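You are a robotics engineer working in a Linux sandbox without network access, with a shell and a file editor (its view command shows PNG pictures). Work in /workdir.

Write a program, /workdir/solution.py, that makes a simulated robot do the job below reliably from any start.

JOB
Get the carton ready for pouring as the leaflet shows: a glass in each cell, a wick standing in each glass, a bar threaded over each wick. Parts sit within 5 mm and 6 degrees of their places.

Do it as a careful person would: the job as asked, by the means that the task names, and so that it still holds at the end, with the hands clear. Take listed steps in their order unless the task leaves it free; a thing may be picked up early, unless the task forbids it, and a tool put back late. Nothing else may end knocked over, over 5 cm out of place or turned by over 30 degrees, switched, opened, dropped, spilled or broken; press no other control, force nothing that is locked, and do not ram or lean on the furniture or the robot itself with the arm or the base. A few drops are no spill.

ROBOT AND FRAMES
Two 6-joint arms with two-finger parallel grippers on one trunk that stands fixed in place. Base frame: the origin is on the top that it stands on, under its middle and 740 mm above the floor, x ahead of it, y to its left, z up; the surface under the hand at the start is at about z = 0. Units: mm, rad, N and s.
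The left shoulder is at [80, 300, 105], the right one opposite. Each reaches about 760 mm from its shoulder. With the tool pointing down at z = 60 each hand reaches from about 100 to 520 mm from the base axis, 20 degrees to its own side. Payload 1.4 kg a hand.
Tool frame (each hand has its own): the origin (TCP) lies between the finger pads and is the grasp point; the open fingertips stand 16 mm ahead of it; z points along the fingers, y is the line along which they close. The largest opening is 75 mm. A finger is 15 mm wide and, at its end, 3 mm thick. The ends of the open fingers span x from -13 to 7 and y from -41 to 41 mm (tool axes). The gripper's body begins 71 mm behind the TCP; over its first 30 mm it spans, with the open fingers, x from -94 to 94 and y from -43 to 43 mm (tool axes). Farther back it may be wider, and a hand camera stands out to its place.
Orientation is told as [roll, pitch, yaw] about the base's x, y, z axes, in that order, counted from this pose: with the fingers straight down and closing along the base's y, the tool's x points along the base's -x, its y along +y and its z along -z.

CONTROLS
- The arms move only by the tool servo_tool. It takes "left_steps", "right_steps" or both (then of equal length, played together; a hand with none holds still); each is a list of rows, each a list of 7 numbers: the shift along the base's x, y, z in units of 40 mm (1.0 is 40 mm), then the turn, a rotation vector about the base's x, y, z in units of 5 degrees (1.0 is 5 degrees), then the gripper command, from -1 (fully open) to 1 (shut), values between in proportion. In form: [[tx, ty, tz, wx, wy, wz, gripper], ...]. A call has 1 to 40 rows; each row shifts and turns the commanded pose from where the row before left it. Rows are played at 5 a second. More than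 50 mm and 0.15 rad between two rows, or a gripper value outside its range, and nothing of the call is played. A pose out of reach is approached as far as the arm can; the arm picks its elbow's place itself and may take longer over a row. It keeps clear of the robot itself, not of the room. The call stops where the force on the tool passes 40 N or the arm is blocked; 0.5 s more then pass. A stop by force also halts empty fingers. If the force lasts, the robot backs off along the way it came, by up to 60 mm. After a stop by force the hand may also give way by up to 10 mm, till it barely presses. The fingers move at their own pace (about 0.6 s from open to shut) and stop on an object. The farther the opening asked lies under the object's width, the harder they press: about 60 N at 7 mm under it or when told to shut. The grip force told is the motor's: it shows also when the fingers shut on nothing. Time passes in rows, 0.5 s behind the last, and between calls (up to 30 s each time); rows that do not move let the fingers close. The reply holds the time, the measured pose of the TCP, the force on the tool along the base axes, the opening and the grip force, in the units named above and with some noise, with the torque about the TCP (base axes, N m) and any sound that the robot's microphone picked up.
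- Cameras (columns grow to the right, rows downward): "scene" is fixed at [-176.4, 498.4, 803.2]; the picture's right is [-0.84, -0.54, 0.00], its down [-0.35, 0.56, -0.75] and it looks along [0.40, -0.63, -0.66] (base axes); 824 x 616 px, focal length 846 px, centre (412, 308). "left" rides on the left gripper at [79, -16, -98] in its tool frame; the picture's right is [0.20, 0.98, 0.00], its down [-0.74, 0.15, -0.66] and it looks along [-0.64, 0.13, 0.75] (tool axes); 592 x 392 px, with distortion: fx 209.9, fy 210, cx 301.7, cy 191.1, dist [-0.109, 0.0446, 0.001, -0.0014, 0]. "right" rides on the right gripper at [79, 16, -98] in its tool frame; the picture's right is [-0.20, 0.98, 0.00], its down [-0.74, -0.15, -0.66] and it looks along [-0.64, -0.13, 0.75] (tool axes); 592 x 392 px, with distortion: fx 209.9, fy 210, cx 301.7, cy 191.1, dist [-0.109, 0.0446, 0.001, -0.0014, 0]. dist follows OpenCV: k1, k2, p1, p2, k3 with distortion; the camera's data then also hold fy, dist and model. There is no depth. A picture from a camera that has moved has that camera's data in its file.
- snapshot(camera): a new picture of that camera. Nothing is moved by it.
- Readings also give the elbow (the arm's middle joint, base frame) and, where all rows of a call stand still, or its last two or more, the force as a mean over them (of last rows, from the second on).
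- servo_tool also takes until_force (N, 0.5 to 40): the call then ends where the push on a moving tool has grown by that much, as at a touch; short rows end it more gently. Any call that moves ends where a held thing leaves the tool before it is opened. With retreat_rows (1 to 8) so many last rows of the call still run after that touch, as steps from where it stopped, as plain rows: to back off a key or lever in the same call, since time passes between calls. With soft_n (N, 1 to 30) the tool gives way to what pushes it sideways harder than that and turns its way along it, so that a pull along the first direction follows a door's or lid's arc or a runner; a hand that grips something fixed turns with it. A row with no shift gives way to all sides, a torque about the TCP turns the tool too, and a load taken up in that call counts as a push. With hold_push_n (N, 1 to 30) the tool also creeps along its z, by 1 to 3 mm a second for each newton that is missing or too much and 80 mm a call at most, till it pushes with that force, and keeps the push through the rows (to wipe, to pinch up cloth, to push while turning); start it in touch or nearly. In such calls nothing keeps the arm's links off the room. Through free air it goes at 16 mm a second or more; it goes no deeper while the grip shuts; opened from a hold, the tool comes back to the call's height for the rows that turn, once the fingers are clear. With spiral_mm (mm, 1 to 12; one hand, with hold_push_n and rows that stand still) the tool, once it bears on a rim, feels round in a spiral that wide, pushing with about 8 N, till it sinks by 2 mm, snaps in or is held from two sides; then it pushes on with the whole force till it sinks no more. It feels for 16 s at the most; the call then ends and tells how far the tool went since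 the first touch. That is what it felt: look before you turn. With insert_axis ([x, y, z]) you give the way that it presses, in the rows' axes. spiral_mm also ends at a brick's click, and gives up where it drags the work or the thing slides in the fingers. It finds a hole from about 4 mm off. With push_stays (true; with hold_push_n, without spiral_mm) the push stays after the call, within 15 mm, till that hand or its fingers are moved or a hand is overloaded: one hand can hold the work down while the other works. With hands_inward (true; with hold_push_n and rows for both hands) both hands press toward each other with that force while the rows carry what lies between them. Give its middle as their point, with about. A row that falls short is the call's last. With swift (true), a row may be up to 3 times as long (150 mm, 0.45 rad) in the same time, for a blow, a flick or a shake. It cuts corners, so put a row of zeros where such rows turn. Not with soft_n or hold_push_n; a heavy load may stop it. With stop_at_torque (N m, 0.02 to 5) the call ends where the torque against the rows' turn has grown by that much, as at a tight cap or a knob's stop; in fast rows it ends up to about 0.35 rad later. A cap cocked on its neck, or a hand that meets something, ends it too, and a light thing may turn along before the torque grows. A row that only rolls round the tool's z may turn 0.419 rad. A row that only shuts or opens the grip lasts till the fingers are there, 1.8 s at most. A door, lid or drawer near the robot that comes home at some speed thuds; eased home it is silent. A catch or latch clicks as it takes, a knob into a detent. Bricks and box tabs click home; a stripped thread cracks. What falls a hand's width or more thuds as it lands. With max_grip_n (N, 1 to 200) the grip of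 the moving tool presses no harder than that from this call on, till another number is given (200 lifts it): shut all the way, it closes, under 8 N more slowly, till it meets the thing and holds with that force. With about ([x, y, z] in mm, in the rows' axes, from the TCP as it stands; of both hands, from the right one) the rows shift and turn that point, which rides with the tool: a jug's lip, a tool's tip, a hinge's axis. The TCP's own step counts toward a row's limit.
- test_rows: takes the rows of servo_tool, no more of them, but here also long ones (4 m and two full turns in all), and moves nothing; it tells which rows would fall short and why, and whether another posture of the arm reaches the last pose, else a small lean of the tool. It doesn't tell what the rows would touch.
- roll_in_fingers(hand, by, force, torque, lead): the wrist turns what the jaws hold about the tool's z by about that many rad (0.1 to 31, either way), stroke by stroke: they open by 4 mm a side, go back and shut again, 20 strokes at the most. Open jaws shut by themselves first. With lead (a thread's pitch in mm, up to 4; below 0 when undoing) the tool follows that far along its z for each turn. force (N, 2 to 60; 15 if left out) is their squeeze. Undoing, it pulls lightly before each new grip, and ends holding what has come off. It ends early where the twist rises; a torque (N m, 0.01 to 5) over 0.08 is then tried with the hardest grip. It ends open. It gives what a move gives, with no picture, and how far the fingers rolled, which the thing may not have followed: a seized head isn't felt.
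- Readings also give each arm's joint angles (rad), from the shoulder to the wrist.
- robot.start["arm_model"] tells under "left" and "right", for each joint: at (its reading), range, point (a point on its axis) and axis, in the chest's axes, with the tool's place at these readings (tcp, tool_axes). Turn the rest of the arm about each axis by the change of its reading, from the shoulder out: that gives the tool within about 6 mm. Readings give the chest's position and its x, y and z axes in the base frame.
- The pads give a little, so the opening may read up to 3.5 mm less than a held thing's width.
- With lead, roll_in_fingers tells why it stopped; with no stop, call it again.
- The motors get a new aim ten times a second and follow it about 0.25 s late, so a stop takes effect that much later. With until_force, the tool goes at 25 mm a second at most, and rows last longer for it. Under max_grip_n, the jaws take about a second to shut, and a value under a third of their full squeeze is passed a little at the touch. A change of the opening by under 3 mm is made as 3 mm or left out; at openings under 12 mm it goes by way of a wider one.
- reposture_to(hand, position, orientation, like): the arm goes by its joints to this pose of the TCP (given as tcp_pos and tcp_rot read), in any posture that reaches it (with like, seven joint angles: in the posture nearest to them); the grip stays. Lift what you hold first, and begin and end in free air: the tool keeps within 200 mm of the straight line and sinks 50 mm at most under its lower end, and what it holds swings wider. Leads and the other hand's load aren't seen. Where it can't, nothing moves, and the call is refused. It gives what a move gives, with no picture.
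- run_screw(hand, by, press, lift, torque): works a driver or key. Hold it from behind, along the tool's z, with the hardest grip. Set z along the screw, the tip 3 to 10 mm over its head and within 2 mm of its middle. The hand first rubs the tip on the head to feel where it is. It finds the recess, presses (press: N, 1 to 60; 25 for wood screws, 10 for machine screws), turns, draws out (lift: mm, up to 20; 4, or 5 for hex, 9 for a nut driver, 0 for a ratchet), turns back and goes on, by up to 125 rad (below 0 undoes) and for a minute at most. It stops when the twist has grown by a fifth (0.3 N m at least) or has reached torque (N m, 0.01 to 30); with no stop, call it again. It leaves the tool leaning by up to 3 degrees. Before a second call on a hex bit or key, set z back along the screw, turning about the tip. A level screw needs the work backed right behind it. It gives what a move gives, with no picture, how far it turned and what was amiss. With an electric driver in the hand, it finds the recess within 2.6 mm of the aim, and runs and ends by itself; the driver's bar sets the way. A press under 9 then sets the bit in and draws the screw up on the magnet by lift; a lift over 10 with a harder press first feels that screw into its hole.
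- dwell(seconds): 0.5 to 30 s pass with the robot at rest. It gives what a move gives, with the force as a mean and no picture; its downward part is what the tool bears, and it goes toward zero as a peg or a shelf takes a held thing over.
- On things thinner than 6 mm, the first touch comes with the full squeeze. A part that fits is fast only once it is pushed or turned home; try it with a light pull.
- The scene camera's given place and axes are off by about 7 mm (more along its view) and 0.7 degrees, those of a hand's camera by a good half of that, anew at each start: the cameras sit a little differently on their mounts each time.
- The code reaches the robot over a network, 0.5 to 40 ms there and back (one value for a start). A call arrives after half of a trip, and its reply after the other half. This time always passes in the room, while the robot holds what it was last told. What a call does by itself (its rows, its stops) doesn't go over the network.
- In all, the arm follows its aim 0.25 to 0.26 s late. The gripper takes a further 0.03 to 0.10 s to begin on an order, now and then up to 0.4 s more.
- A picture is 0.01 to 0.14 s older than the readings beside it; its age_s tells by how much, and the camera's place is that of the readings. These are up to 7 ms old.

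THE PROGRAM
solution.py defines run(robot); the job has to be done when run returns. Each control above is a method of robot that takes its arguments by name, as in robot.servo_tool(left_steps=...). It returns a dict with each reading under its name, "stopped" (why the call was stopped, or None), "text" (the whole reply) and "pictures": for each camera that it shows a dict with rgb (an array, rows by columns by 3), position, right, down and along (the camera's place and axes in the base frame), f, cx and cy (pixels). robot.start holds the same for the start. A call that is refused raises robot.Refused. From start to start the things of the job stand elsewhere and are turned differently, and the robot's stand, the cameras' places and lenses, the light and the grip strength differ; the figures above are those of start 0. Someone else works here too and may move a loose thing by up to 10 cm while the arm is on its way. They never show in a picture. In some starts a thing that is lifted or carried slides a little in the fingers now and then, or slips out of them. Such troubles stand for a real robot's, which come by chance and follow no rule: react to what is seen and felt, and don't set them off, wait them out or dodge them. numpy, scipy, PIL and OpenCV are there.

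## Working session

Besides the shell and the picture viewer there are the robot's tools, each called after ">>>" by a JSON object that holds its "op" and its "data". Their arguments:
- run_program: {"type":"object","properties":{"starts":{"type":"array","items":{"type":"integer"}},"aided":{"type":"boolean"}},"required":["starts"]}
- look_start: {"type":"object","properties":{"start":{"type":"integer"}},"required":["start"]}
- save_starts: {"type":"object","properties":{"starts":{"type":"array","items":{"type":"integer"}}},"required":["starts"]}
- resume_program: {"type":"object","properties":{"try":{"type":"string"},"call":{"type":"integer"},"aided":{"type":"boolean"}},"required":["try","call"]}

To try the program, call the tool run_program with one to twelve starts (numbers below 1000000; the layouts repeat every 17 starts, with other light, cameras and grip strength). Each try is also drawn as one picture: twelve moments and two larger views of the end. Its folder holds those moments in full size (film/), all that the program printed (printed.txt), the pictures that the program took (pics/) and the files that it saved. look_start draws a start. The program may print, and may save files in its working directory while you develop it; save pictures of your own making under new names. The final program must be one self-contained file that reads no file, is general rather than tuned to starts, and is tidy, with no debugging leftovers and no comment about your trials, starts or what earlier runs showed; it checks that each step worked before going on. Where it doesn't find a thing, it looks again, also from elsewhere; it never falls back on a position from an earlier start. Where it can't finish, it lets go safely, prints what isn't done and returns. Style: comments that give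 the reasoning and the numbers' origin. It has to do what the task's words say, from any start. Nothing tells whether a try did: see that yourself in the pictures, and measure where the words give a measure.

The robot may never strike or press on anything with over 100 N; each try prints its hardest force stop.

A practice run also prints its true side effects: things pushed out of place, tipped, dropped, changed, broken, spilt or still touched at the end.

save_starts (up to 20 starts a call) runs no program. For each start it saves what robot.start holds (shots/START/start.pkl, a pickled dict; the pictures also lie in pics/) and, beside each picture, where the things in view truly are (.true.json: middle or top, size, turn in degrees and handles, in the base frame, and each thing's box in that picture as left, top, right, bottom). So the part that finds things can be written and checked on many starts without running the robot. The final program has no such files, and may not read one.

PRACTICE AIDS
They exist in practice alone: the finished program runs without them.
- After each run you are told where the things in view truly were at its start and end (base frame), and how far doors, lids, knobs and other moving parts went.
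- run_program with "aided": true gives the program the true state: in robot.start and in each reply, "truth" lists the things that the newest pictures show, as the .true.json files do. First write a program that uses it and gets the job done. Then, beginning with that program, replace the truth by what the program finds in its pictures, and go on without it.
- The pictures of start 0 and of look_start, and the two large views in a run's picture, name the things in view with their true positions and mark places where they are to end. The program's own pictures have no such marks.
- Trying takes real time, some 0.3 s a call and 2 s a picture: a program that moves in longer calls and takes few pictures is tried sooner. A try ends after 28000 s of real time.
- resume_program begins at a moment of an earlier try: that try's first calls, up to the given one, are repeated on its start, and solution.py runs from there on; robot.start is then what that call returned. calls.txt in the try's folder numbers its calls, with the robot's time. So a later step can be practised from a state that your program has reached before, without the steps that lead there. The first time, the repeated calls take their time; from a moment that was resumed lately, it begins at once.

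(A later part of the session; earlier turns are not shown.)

View /workdir/pics/leaf.png

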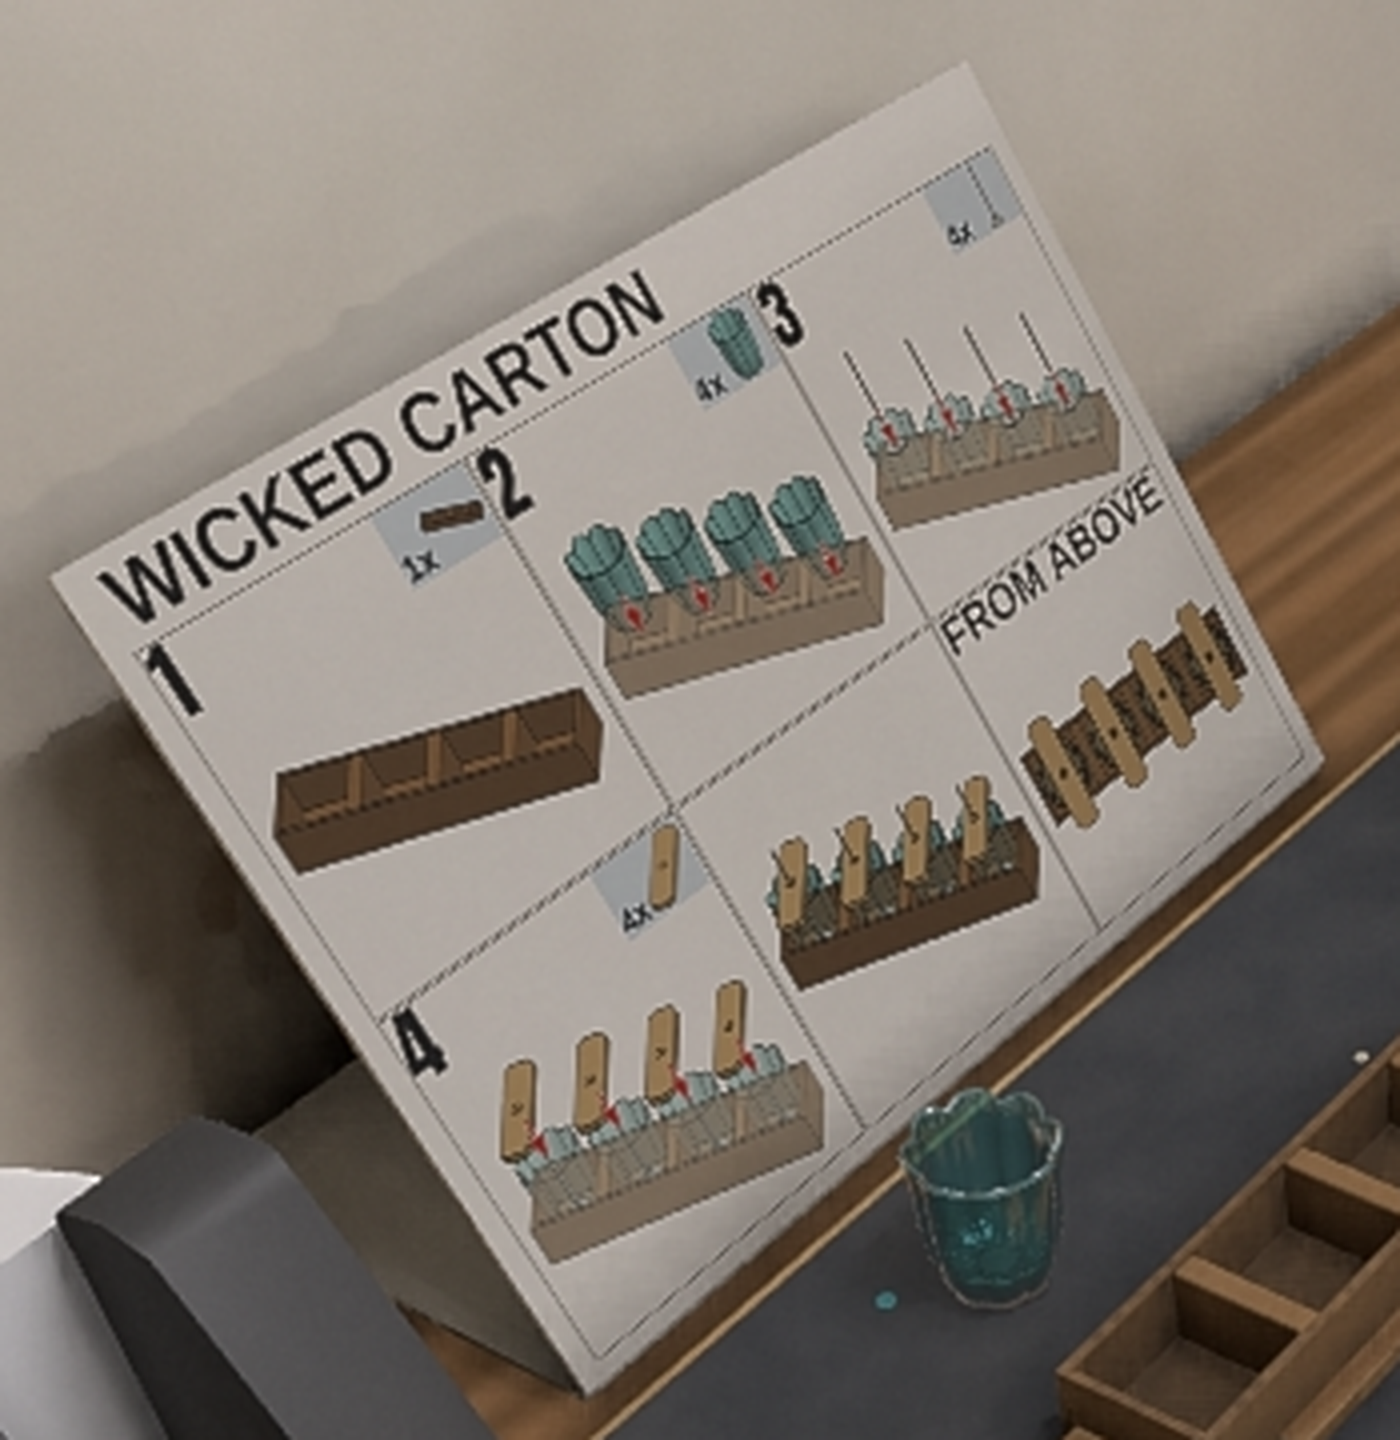

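View /workdir/pics/m0.png

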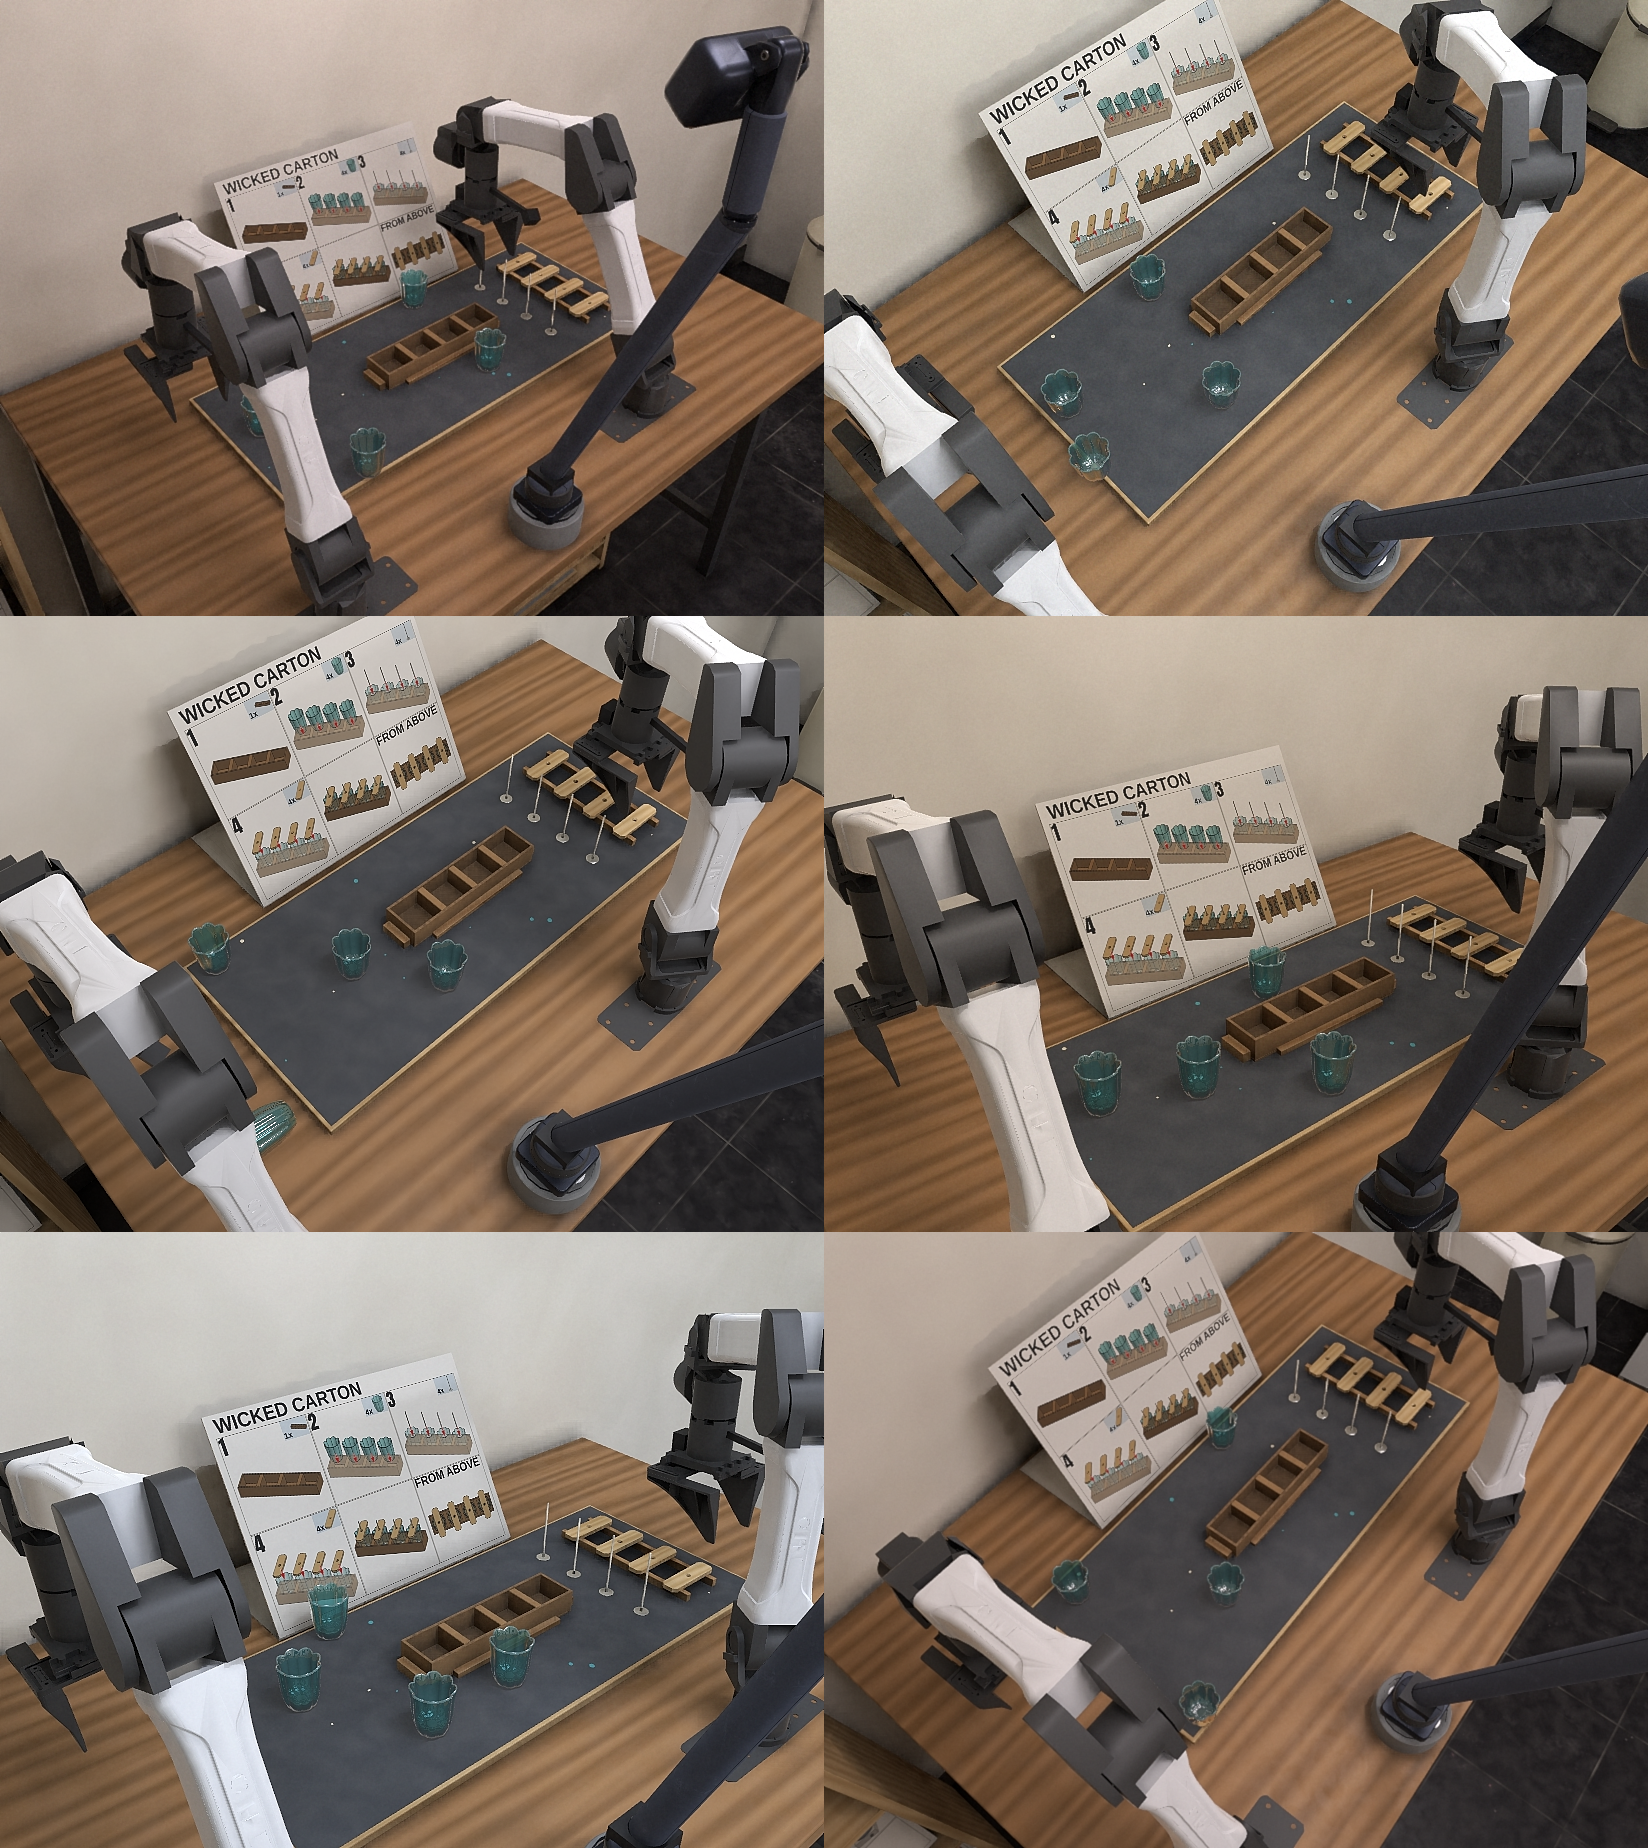

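View /workdir/pics/m1.png

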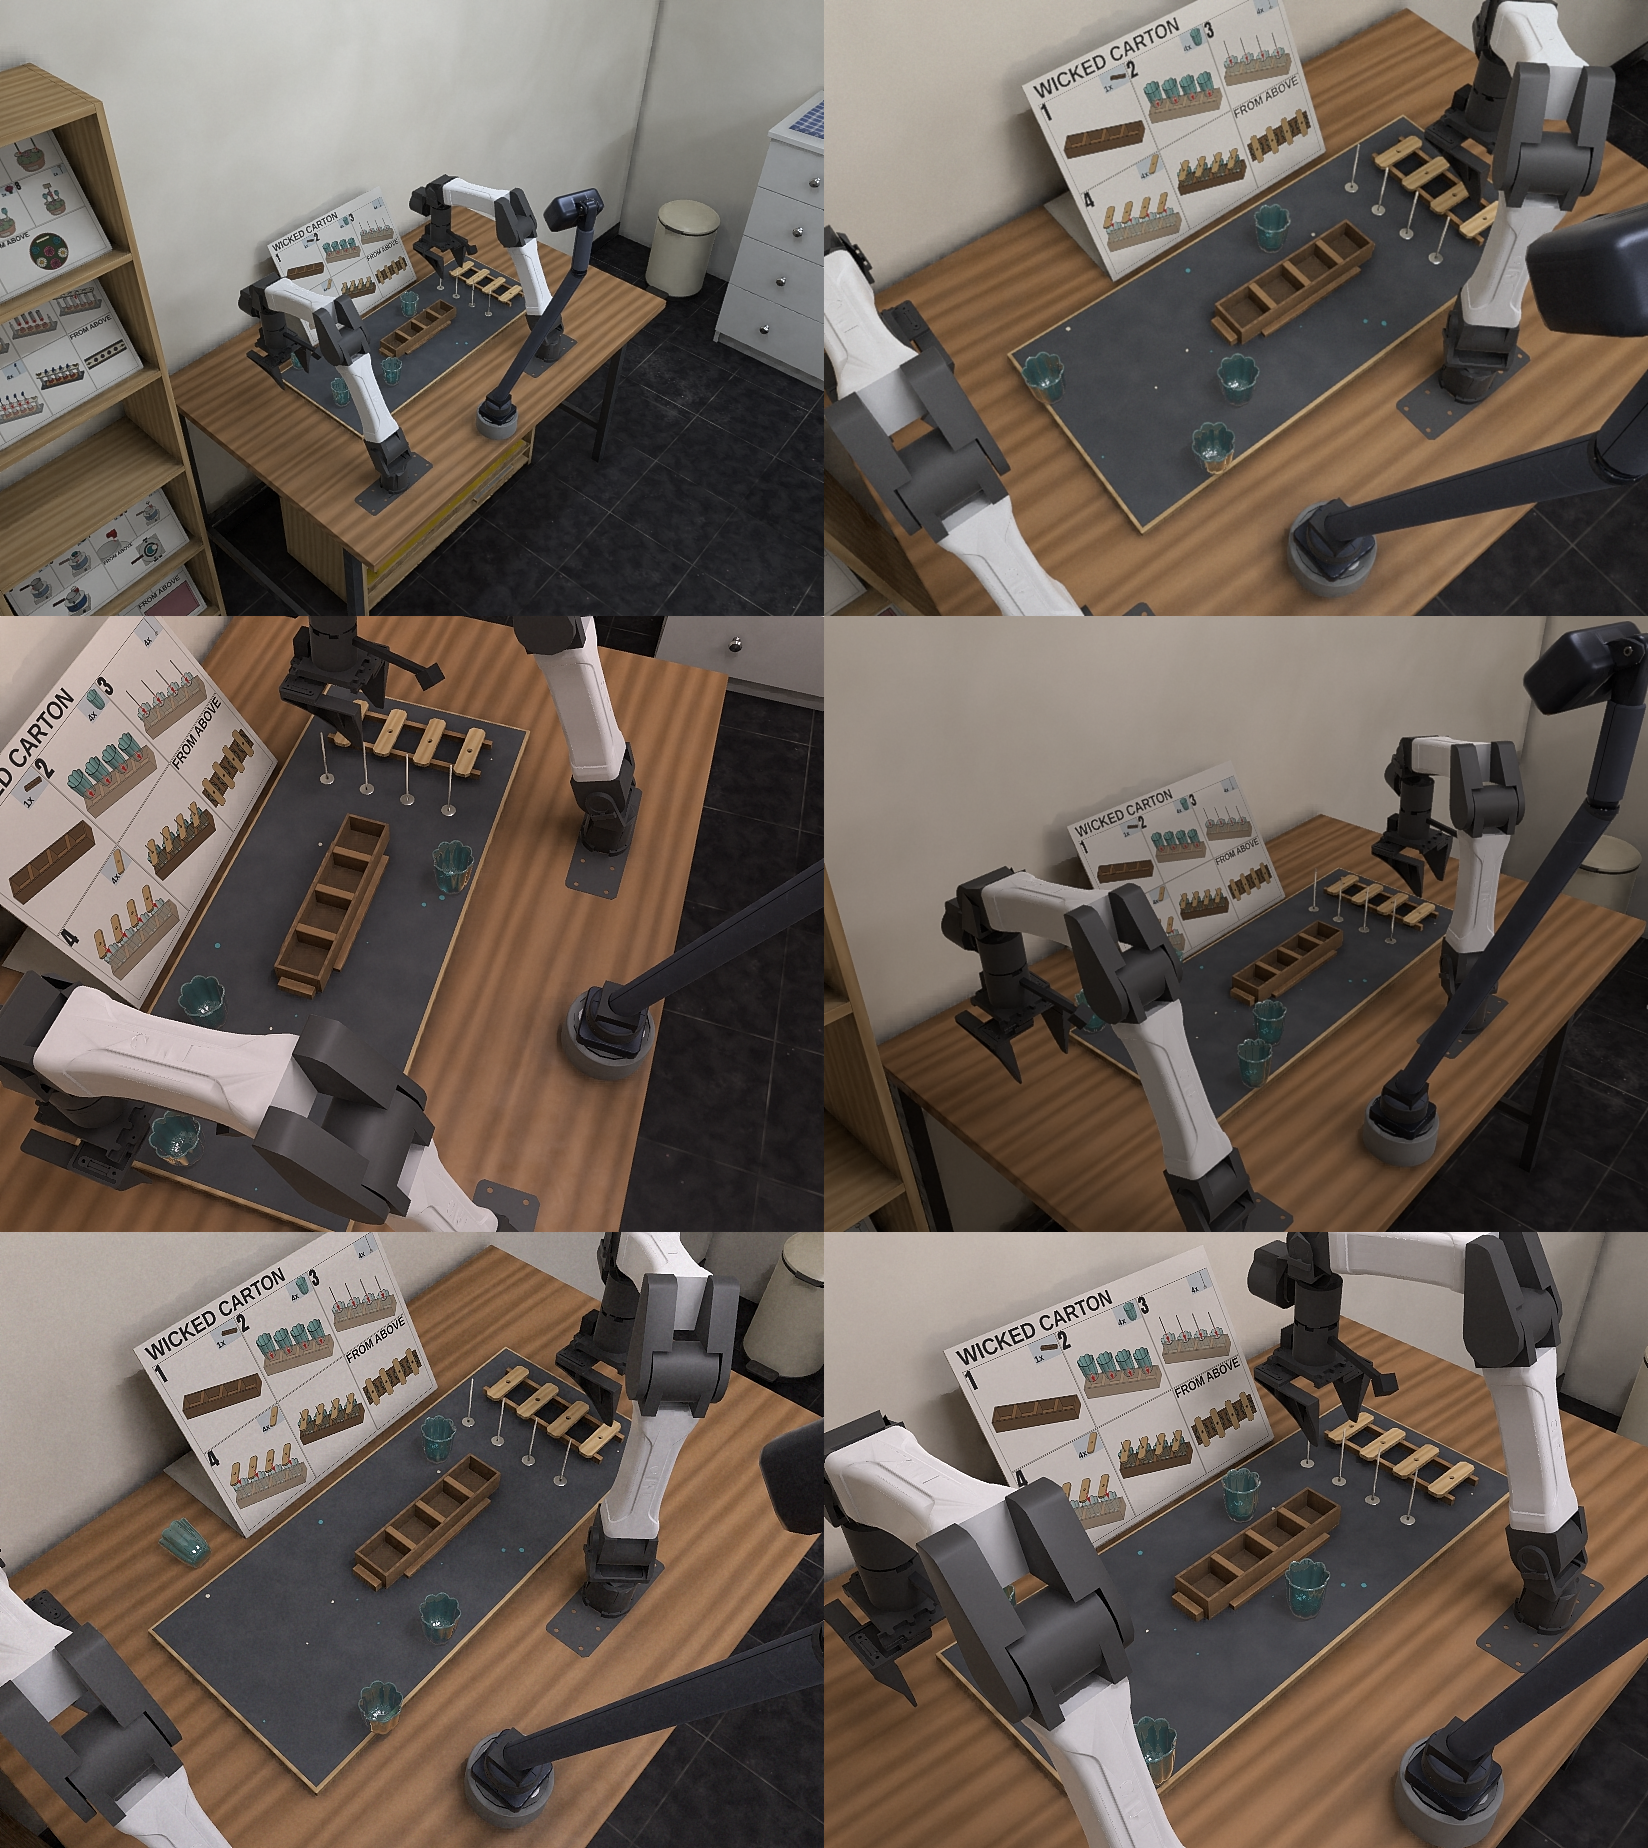

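View /workdir/pics/m2.png

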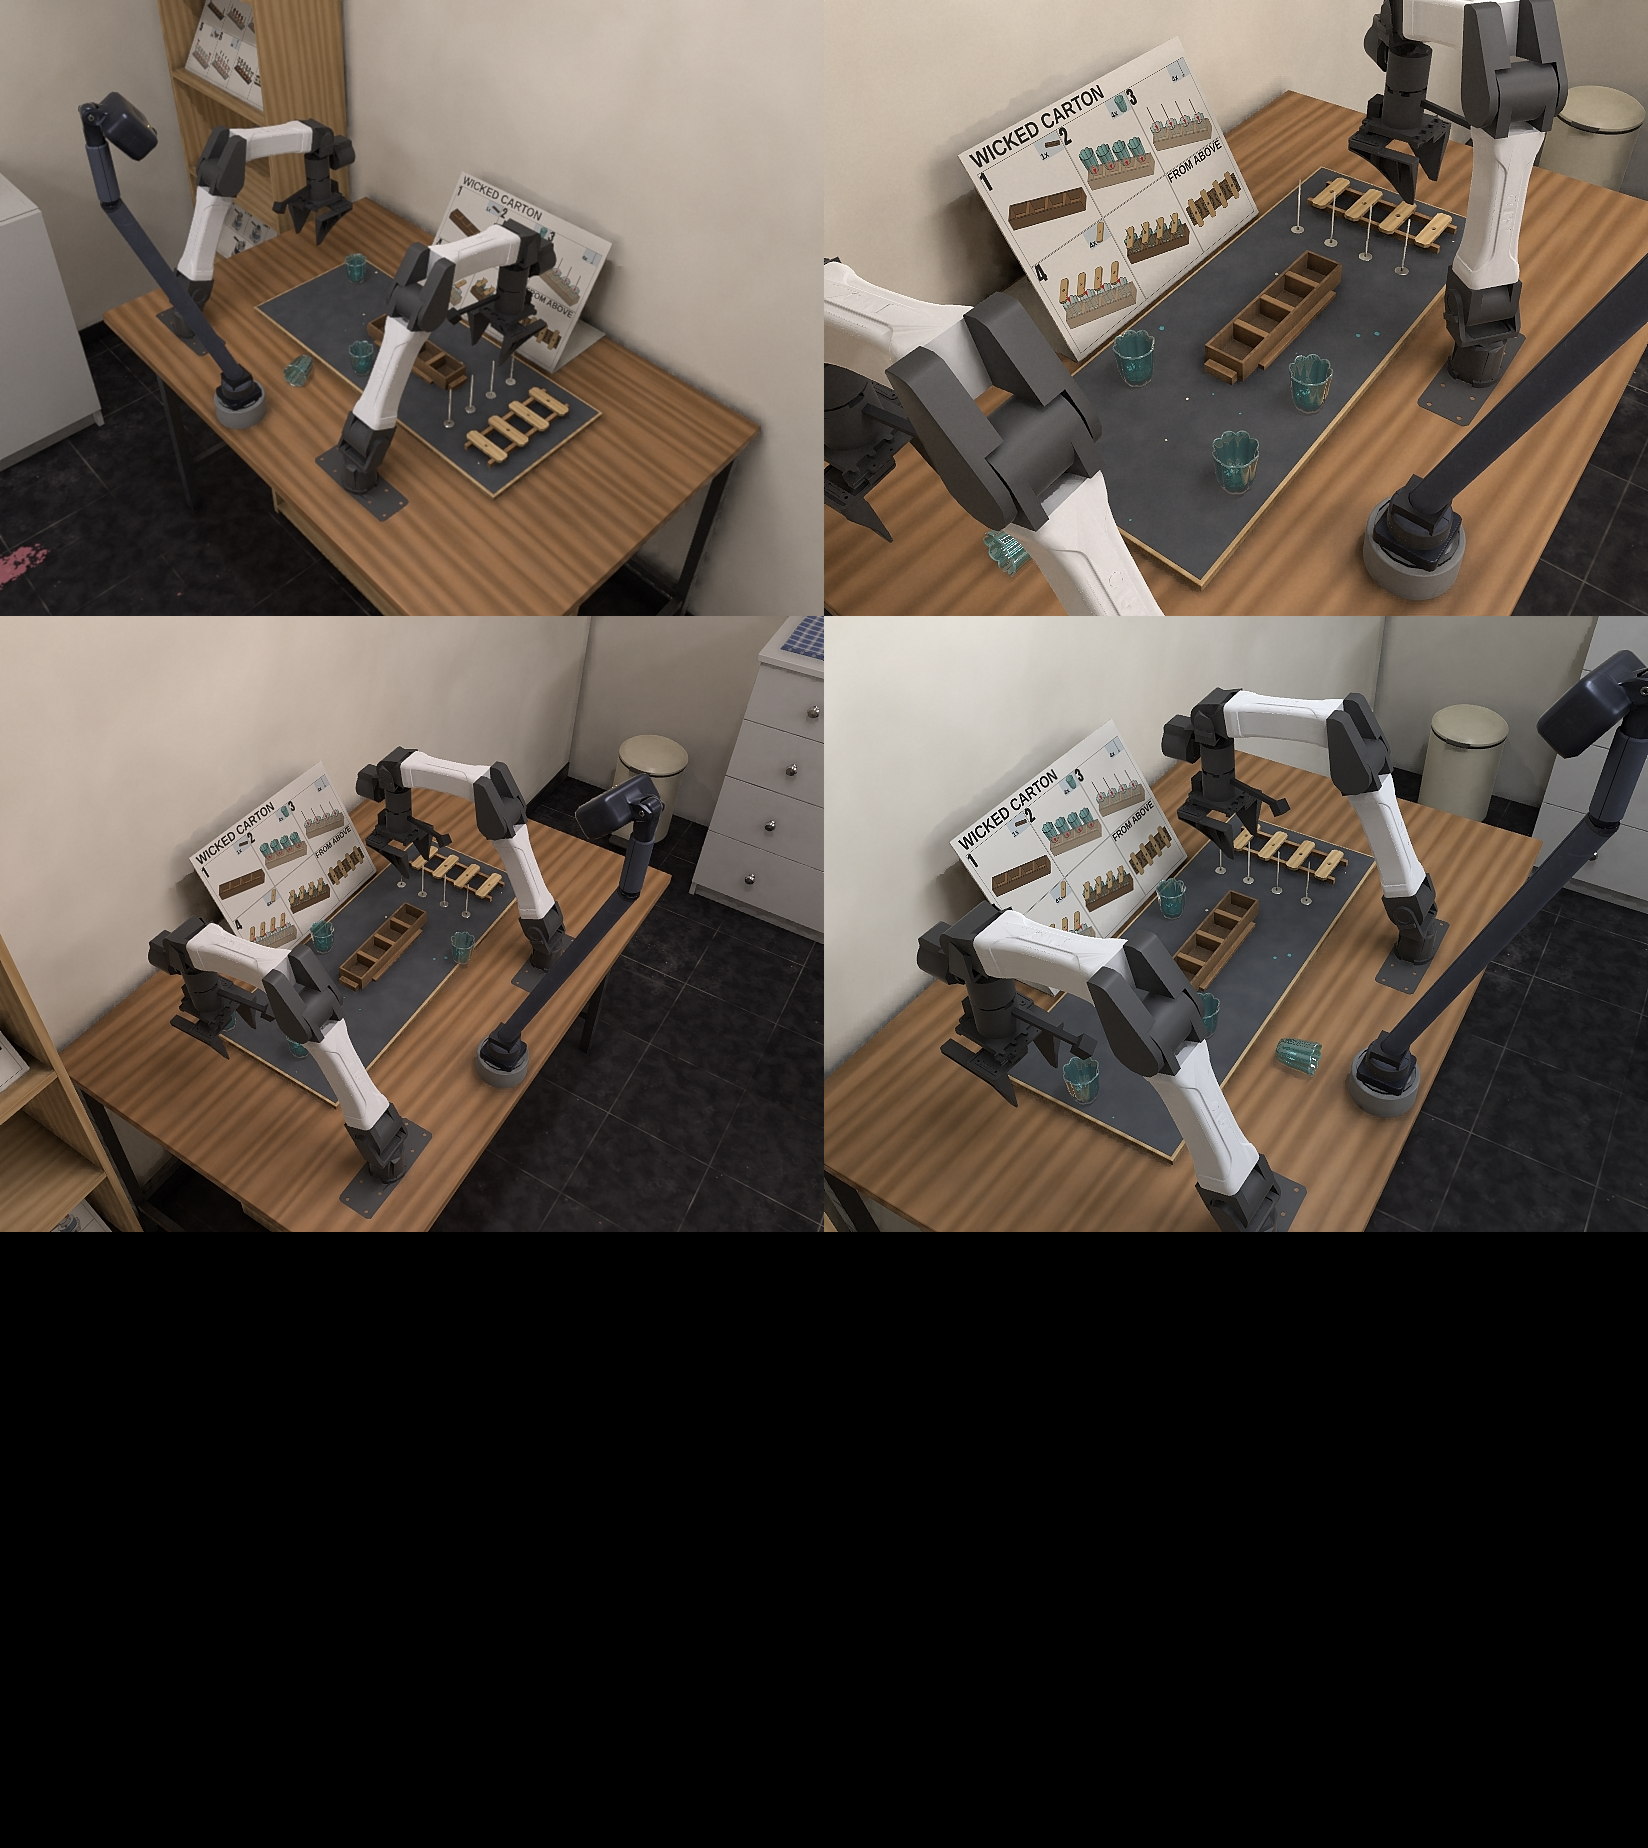

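```bash
cd /workdir; python3 -c "
import json,pickle
for s in range(17):
    th={}
    for c in ['scene','left','right']:
        for t in json.load(open(f'shots/{s}/pics/000_{c}.true.json'))['things']:
            th[(t['name'],tuple(t['centre']))]=t
    for t in th.values():
        if t['name']=='petal glass' and (t['tilt']!=0 or t['foot_top_z'][0]!=13): print(s,t)
"; which gcc g++ cc; python3 -c "import cv2,scipy,numpy; print(cv2.__version__,scipy.__version__,numpy.__version__)"; python3 -c "import matplotlib"; python3 -c "import torch"; python3 -c "import mujoco"
```

```text
3 {'name': 'petal glass', 'centre': [258.0, 211.0, 21.0], 'size': [52.0, 49.0, 60.0], 'yaw': 172.0, 'tilt': 84, 'foot_top_z': [-17.0, 59.0]}
11 {'name': 'petal glass', 'centre': [535.0, 40.0, 21.0], 'size': [52.0, 49.0, 60.0], 'yaw': -93.0, 'tilt': 84, 'foot_top_z': [-17.0, 59.0], 'box': [635, 210, 777, 269]}
13 {'name': 'petal glass', 'centre': [152.0, 5.0, 21.0], 'size': [52.0, 49.0, 60.0], 'yaw': 150.0, 'tilt': 83, 'foot_top_z': [-12.0, 55.0]}
14 {'name': 'petal glass', 'centre': [339.0, 228.0, 21.0], 'size': [52.0, 49.0, 60.0], 'yaw': -6.0, 'tilt': 84, 'foot_top_z': [-6.0, 49.0]}
16 {'name': 'petal glass', 'centre': [133.0, 18.0, 21.0], 'size': [52.0, 49.0, 60.0], 'yaw': -90.0, 'tilt': 84, 'foot_top_z': [-17.0, 59.0]}
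4.12.0 1.16.1 2.3.5which: no gcc in (/usr/local/sbin:/usr/local/bin:/usr/sbin:/usr/bin:/sbin:/bin)
which: no g++ in (/usr/local/sbin:/usr/local/bin:/usr/sbin:/usr/bin:/sbin:/bin)
which: no cc in (/usr/local/sbin:/usr/local/bin:/usr/sbin:/usr/bin:/sbin:/bin)
Traceback (most recent call last):
  File "<string>", line 1, in <module>
    import matplotlib
ModuleNotFoundError: No module named 'matplotlib'
Traceback (most recent call last):
  File "<string>", line 1, in <module>
    import torch
ModuleNotFoundError: No module named 'torch'
```

```bash
mkdir -p /workdir/dev && cd /workdir && cat > dev/base0.py <<'EOF'
import numpy as np, pickle, time
from scipy.spatial.transform import Rotation as Rot
R0=np.diag([-1.,1,-1])
def rpy2R(r): return Rot.from_euler('xyz',r).as_matrix()@R0
LOG=[]
class X:
    def __init__(s,robot):
        s.r=robot; s.last=robot.start; s.g={'left':-1,'right':-1}
        LOG.append(('start',{},robot.start))
    def call(s,name,**k):
        t=time.time()
        r=getattr(s.r,name)(**k)
        LOG.append((name,k,r))
        if 'left_tcp_pos' in r: s.last=r
        return r
    def pose(s,h): return np.array(s.last[h+'_tcp_pos']), rpy2R(s.last[h+'_tcp_rot'])
    def rel(s,h,d,w=(0,0,0),n=None,hold=0,**k):
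        d=np.array(d,float); w=np.array(w,float)
        if n is None: n=int(max(1,np.ceil(np.linalg.norm(d)/25),np.ceil(np.linalg.norm(w)/0.1)))
        rows=[list(d/n/40)+list(np.degrees(w)/n/5)+[s.g[h]]]*n+[[0]*6+[s.g[h]]]*hold
        return s.call('servo_tool',**{h+'_steps':rows},**k)
    def go(s,h,p,R,**k):
        p0,Ra=s.pose(h)
        return s.rel(h,np.array(p)-p0,Rot.from_matrix(R@Ra.T).as_rotvec(),**k)
    def save(s): pickle.dump(LOG,open('log.pkl','wb'))
def toolR(h,p,tilt,yaw):
    """tilt outward along the arm's plane, yaw about vertical (deg)"""
    b=np.array([60,300 if h=='left' else -300]); a=np.arctan2(p[1]-b[1],p[0]-b[0])
    ax=np.array([np.sin(a),-np.cos(a),0])
    return Rot.from_rotvec(ax*np.radians(tilt)).as_matrix()@Rot.from_euler('z',yaw,degrees=True).as_matrix()@R0
EOF
cat > dev/e1.py <<'EOF'
def run(robot):
    x=X(robot)
    try:
        def show(r,h='right'): print(r['clock'],r[h+'_tcp_pos'],r[h+'_tcp_rot'],r[h+'_contact_force'],r[h+'_joint angles'],r['stopped'],list(r['pictures']))
        r=x.rel('right',[0,0,0]); print(r['text']); print(r.keys()); show(r)
        for i in range(3): show(x.rel('right',[0,0,0]))
        r=x.call('snapshot',camera='right'); print(r['text']); print(r.keys())
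        show(x.go('right',[257,-477,170],toolR('right',[257,-477],15,0)))
        p=[300,-170,170]
        show(x.go('right',p,toolR('right',p,15,0)))
        x.call('snapshot',camera='right')
        p=[300,-170,110]
        show(x.go('right',p,toolR('right',p,0,0)))
        x.call('snapshot',camera='right')
        for ax in range(3):
            for sg in (1,-1,-1,1):
                for i in range(6):
                    d=np.zeros(3); d[ax]=sg*1.0
                    print(ax,sg,end=' '); show(x.rel('right',d))
        for g in (0,1,-1):
            x.g['right']=g; r=x.rel('right',[0,0,0]); print(r['right_finger_gap'],r['right_grip_force'],r['clock'])
            x.call('snapshot',camera='right')
        for p,t,y in (([300,-170,110],0,90),([315,-80,90],0,90),([410,-97,100],0,0),([400,-97,170],30,0),([400,-200,200],45,0),([300,-300,170],15,-45),([300,-465,170],15,-90),([285,-465,70],0,-90),([285,-465,170],15,0)):
            show(x.go('right',p,toolR('right',p,t,y)))
            x.call('snapshot',camera='right')
        x.call('snapshot',camera='scene')
        r=x.call('test_rows',right_steps=[[0,0,5,0,0,0,-1]]); print(r)
    finally: x.save()
EOF
cat dev/base0.py dev/e1.py > solution.py
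```

```text
(no output)
```

>>> {"op": "run_program", "data": {"starts": [0], "aided": true}}

```text
start 0: the program ran to its end; ended at 89 s after 108 calls; force stops 0; side effects: none; picture: runs/002_start0/film.png
truly, at the start (base frame, mm): petal glass middle [248.0, 32.0, 43.0], turned -2.0 degrees; long wick middle [225.0, -365.0, 59.0], turned -90.0 degrees; centring bar middle [225.0, -465.0, 28.0], turned -90.0 degrees; petal glass middle [156.0, 25.0, 43.0], turned 49.0 degrees; long wick middle [285.0, -365.0, 59.0], turned -90.0 degrees; centring bar middle [285.0, -465.0, 28.0], turned -90.0 degrees; petal glass middle [313.0, 172.0, 43.0], turned 80.0 degrees; long wick middle [345.0, -365.0, 59.0], turned -90.0 degrees; centring bar middle [345.0, -465.0, 28.0], turned -90.0 degrees; petal glass middle [410.0, -97.0, 43.0], turned -88.0 degrees; long wick middle [405.0, -365.0, 59.0], turned -90.0 degrees; centring bar middle [405.0, -465.0, 28.0], turned -90.0 degrees; pouring carton middle [315.0, -170.0, 30.0], turned -90.0 degrees; dark grey work board middle [315.0, -170.0, 14.0], turned -90.0 degrees; wicking leaflet middle [590.0, -198.0, 133.0], turned -90.0 degrees
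truly, at the end (base frame, mm): petal glass middle [248.0, 32.0, 43.0], turned -2.0 degrees; long wick middle [225.0, -365.0, 59.0], turned -90.0 degrees; centring bar middle [225.0, -465.0, 28.0], turned -90.0 degrees; petal glass middle [156.0, 25.0, 43.0], turned 49.0 degrees; long wick middle [285.0, -365.0, 59.0], turned -90.0 degrees; centring bar middle [285.0, -465.0, 28.0], turned -90.0 degrees; petal glass middle [313.0, 172.0, 43.0], turned 80.0 degrees; long wick middle [345.0, -365.0, 59.0], turned -90.0 degrees; centring bar middle [345.0, -465.0, 28.0], turned -90.0 degrees; petal glass middle [410.0, -97.0, 43.0], turned -88.0 degrees; long wick middle [405.0, -365.0, 59.0], turned -90.0 degrees; centring bar middle [405.0, -465.0, 28.0], turned -90.0 degrees; pouring carton middle [315.0, -170.0, 30.0], turned -90.0 degrees; dark grey work board middle [315.0, -170.0, 14.0], turned -90.0 degrees; wicking leaflet middle [590.0, -198.0, 133.0], turned -90.0 degrees
posture reaches the last pose from here; it does with the tool turned by [-0.367, -0.367, -0.017] rad about the base axes)', 'right hand would fall short': 'row 1 (row 1: joint 4 at its end (1 is at the shoulder); short by 120.0 mm and 0.0 rad; no clear posture reaches the last pose from here; it does with the tool turned by [-0.367, -0.367, -0.017] rad about the base axes)', 'truth': [{'name': 'petal glass', 'centre': [248.0, 32.0, 43.0], 'size': [52.0, 49.0, 60.0], 'yaw': -2.0, 'tilt': 0, 'foot_top_z': [13.0, 73.0]}, {'name': 'long wick', 'centre': [225.0, -365.0, 59.0], 'size': [20.0, 20.0, 92.0], 'yaw': -90.0, 'tilt': 0, 'foot_top_z': [13.0, 105.0]}, {'name': 'centring bar', 'centre': [225.0, -465.0, 28.0], 'size': [90.0, 24.0, 6.0], 'yaw': -90.0, 'tilt': 0, 'foot_top_z': [25.0, 31.0]},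 {'name': 'petal glass', 'centre': [156.0, 25.0, 43.0], 'size': [52.0, 49.0, 60.0], 'yaw': 49.0, 'tilt': 0, 'foot_top_z': [13.0, 73.0]}, {'name': 'long wick', 'centre': [285.0, -365.0, 59.0], 'size': [20.0, 20.0, 92.0], 'yaw': -90.0, 'tilt': 0, 'foot_top_z': [13.0, 105.0]}, {'name': 'centring bar', 'centre': [285.0, -465.0, 28.0], 'size': [90.0, 24.0, 6.0], 'yaw': -90.0, 'tilt': 0, 'foot_top_z': [25.0, 31.0]}, {'name': 'petal glass', 'centre': [313.0, 172.0, 43.0], 'size': [52.0, 49.0, 60.0], 'yaw': 80.0, 'tilt': 0, 'foot_top_z': [13.0, 73.0]}, {'name': 'long wick', 'centre': [345.0, -365.0, 59.0], 'size': [20.0, 20.0, 92.0], 'yaw': -90.0, 'tilt': 0, 'foot_top_z': [13.0, 105.0]}, {'name': 'centring bar', 'centre': [345.0, -465.0, 28.0], 'size': [90.0, 24.0, 6.0], 'yaw': -90.0, 'tilt': 0, 'foot_top_z': [25.0, 31.0]}, {'name': 'petal glass', 'centre': [410.0, -97.0, 43.0], 'size': [52.0, 49.0, 60.0], 'yaw': -88.0, 'tilt': 0, 'foot_top_z': [13.0, 73.0]}, {'name': 'long wick', 'centre': [405.0, -365.0, 59.0], 'size': [20.0, 20.0, 92.0], 'yaw': -90.0, 'tilt': 0, 'foot_top_z': [13.0, 105.0]}, {'name': 'centring bar', 'centre': [405.0, -465.0, 28.0], 'size': [90.0, 24.0, 6.0], 'yaw': -90.0, 'tilt': 0, 'foot_top_z': [25.0, 31.0]}, {'name': 'pouring carton', 'centre': [315.0, -170.0, 30.0], 'size': [245.0, 59.0, 33.0], 'yaw': -90.0, 'tilt': 0, 'foot_top_z': [13.0, 46.0]}, {'name': 'dark grey work board', 'centre': [315.0, -170.0, 14.0], 'size': [760.0, 320.0, 27.0], 'yaw': -90.0, 'tilt': 0, 'foot_top_z': [0.0, 27.0]}, {'name': 'wicking leaflet', 'centre': [590.0, -198.0, 133.0], 'size': [420.0, 193.0, 265.0], 'yaw': -90.0, 'tilt': 0, 'foot_top_z': [0.0, 265.0]}], 'pictures': {}}
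```

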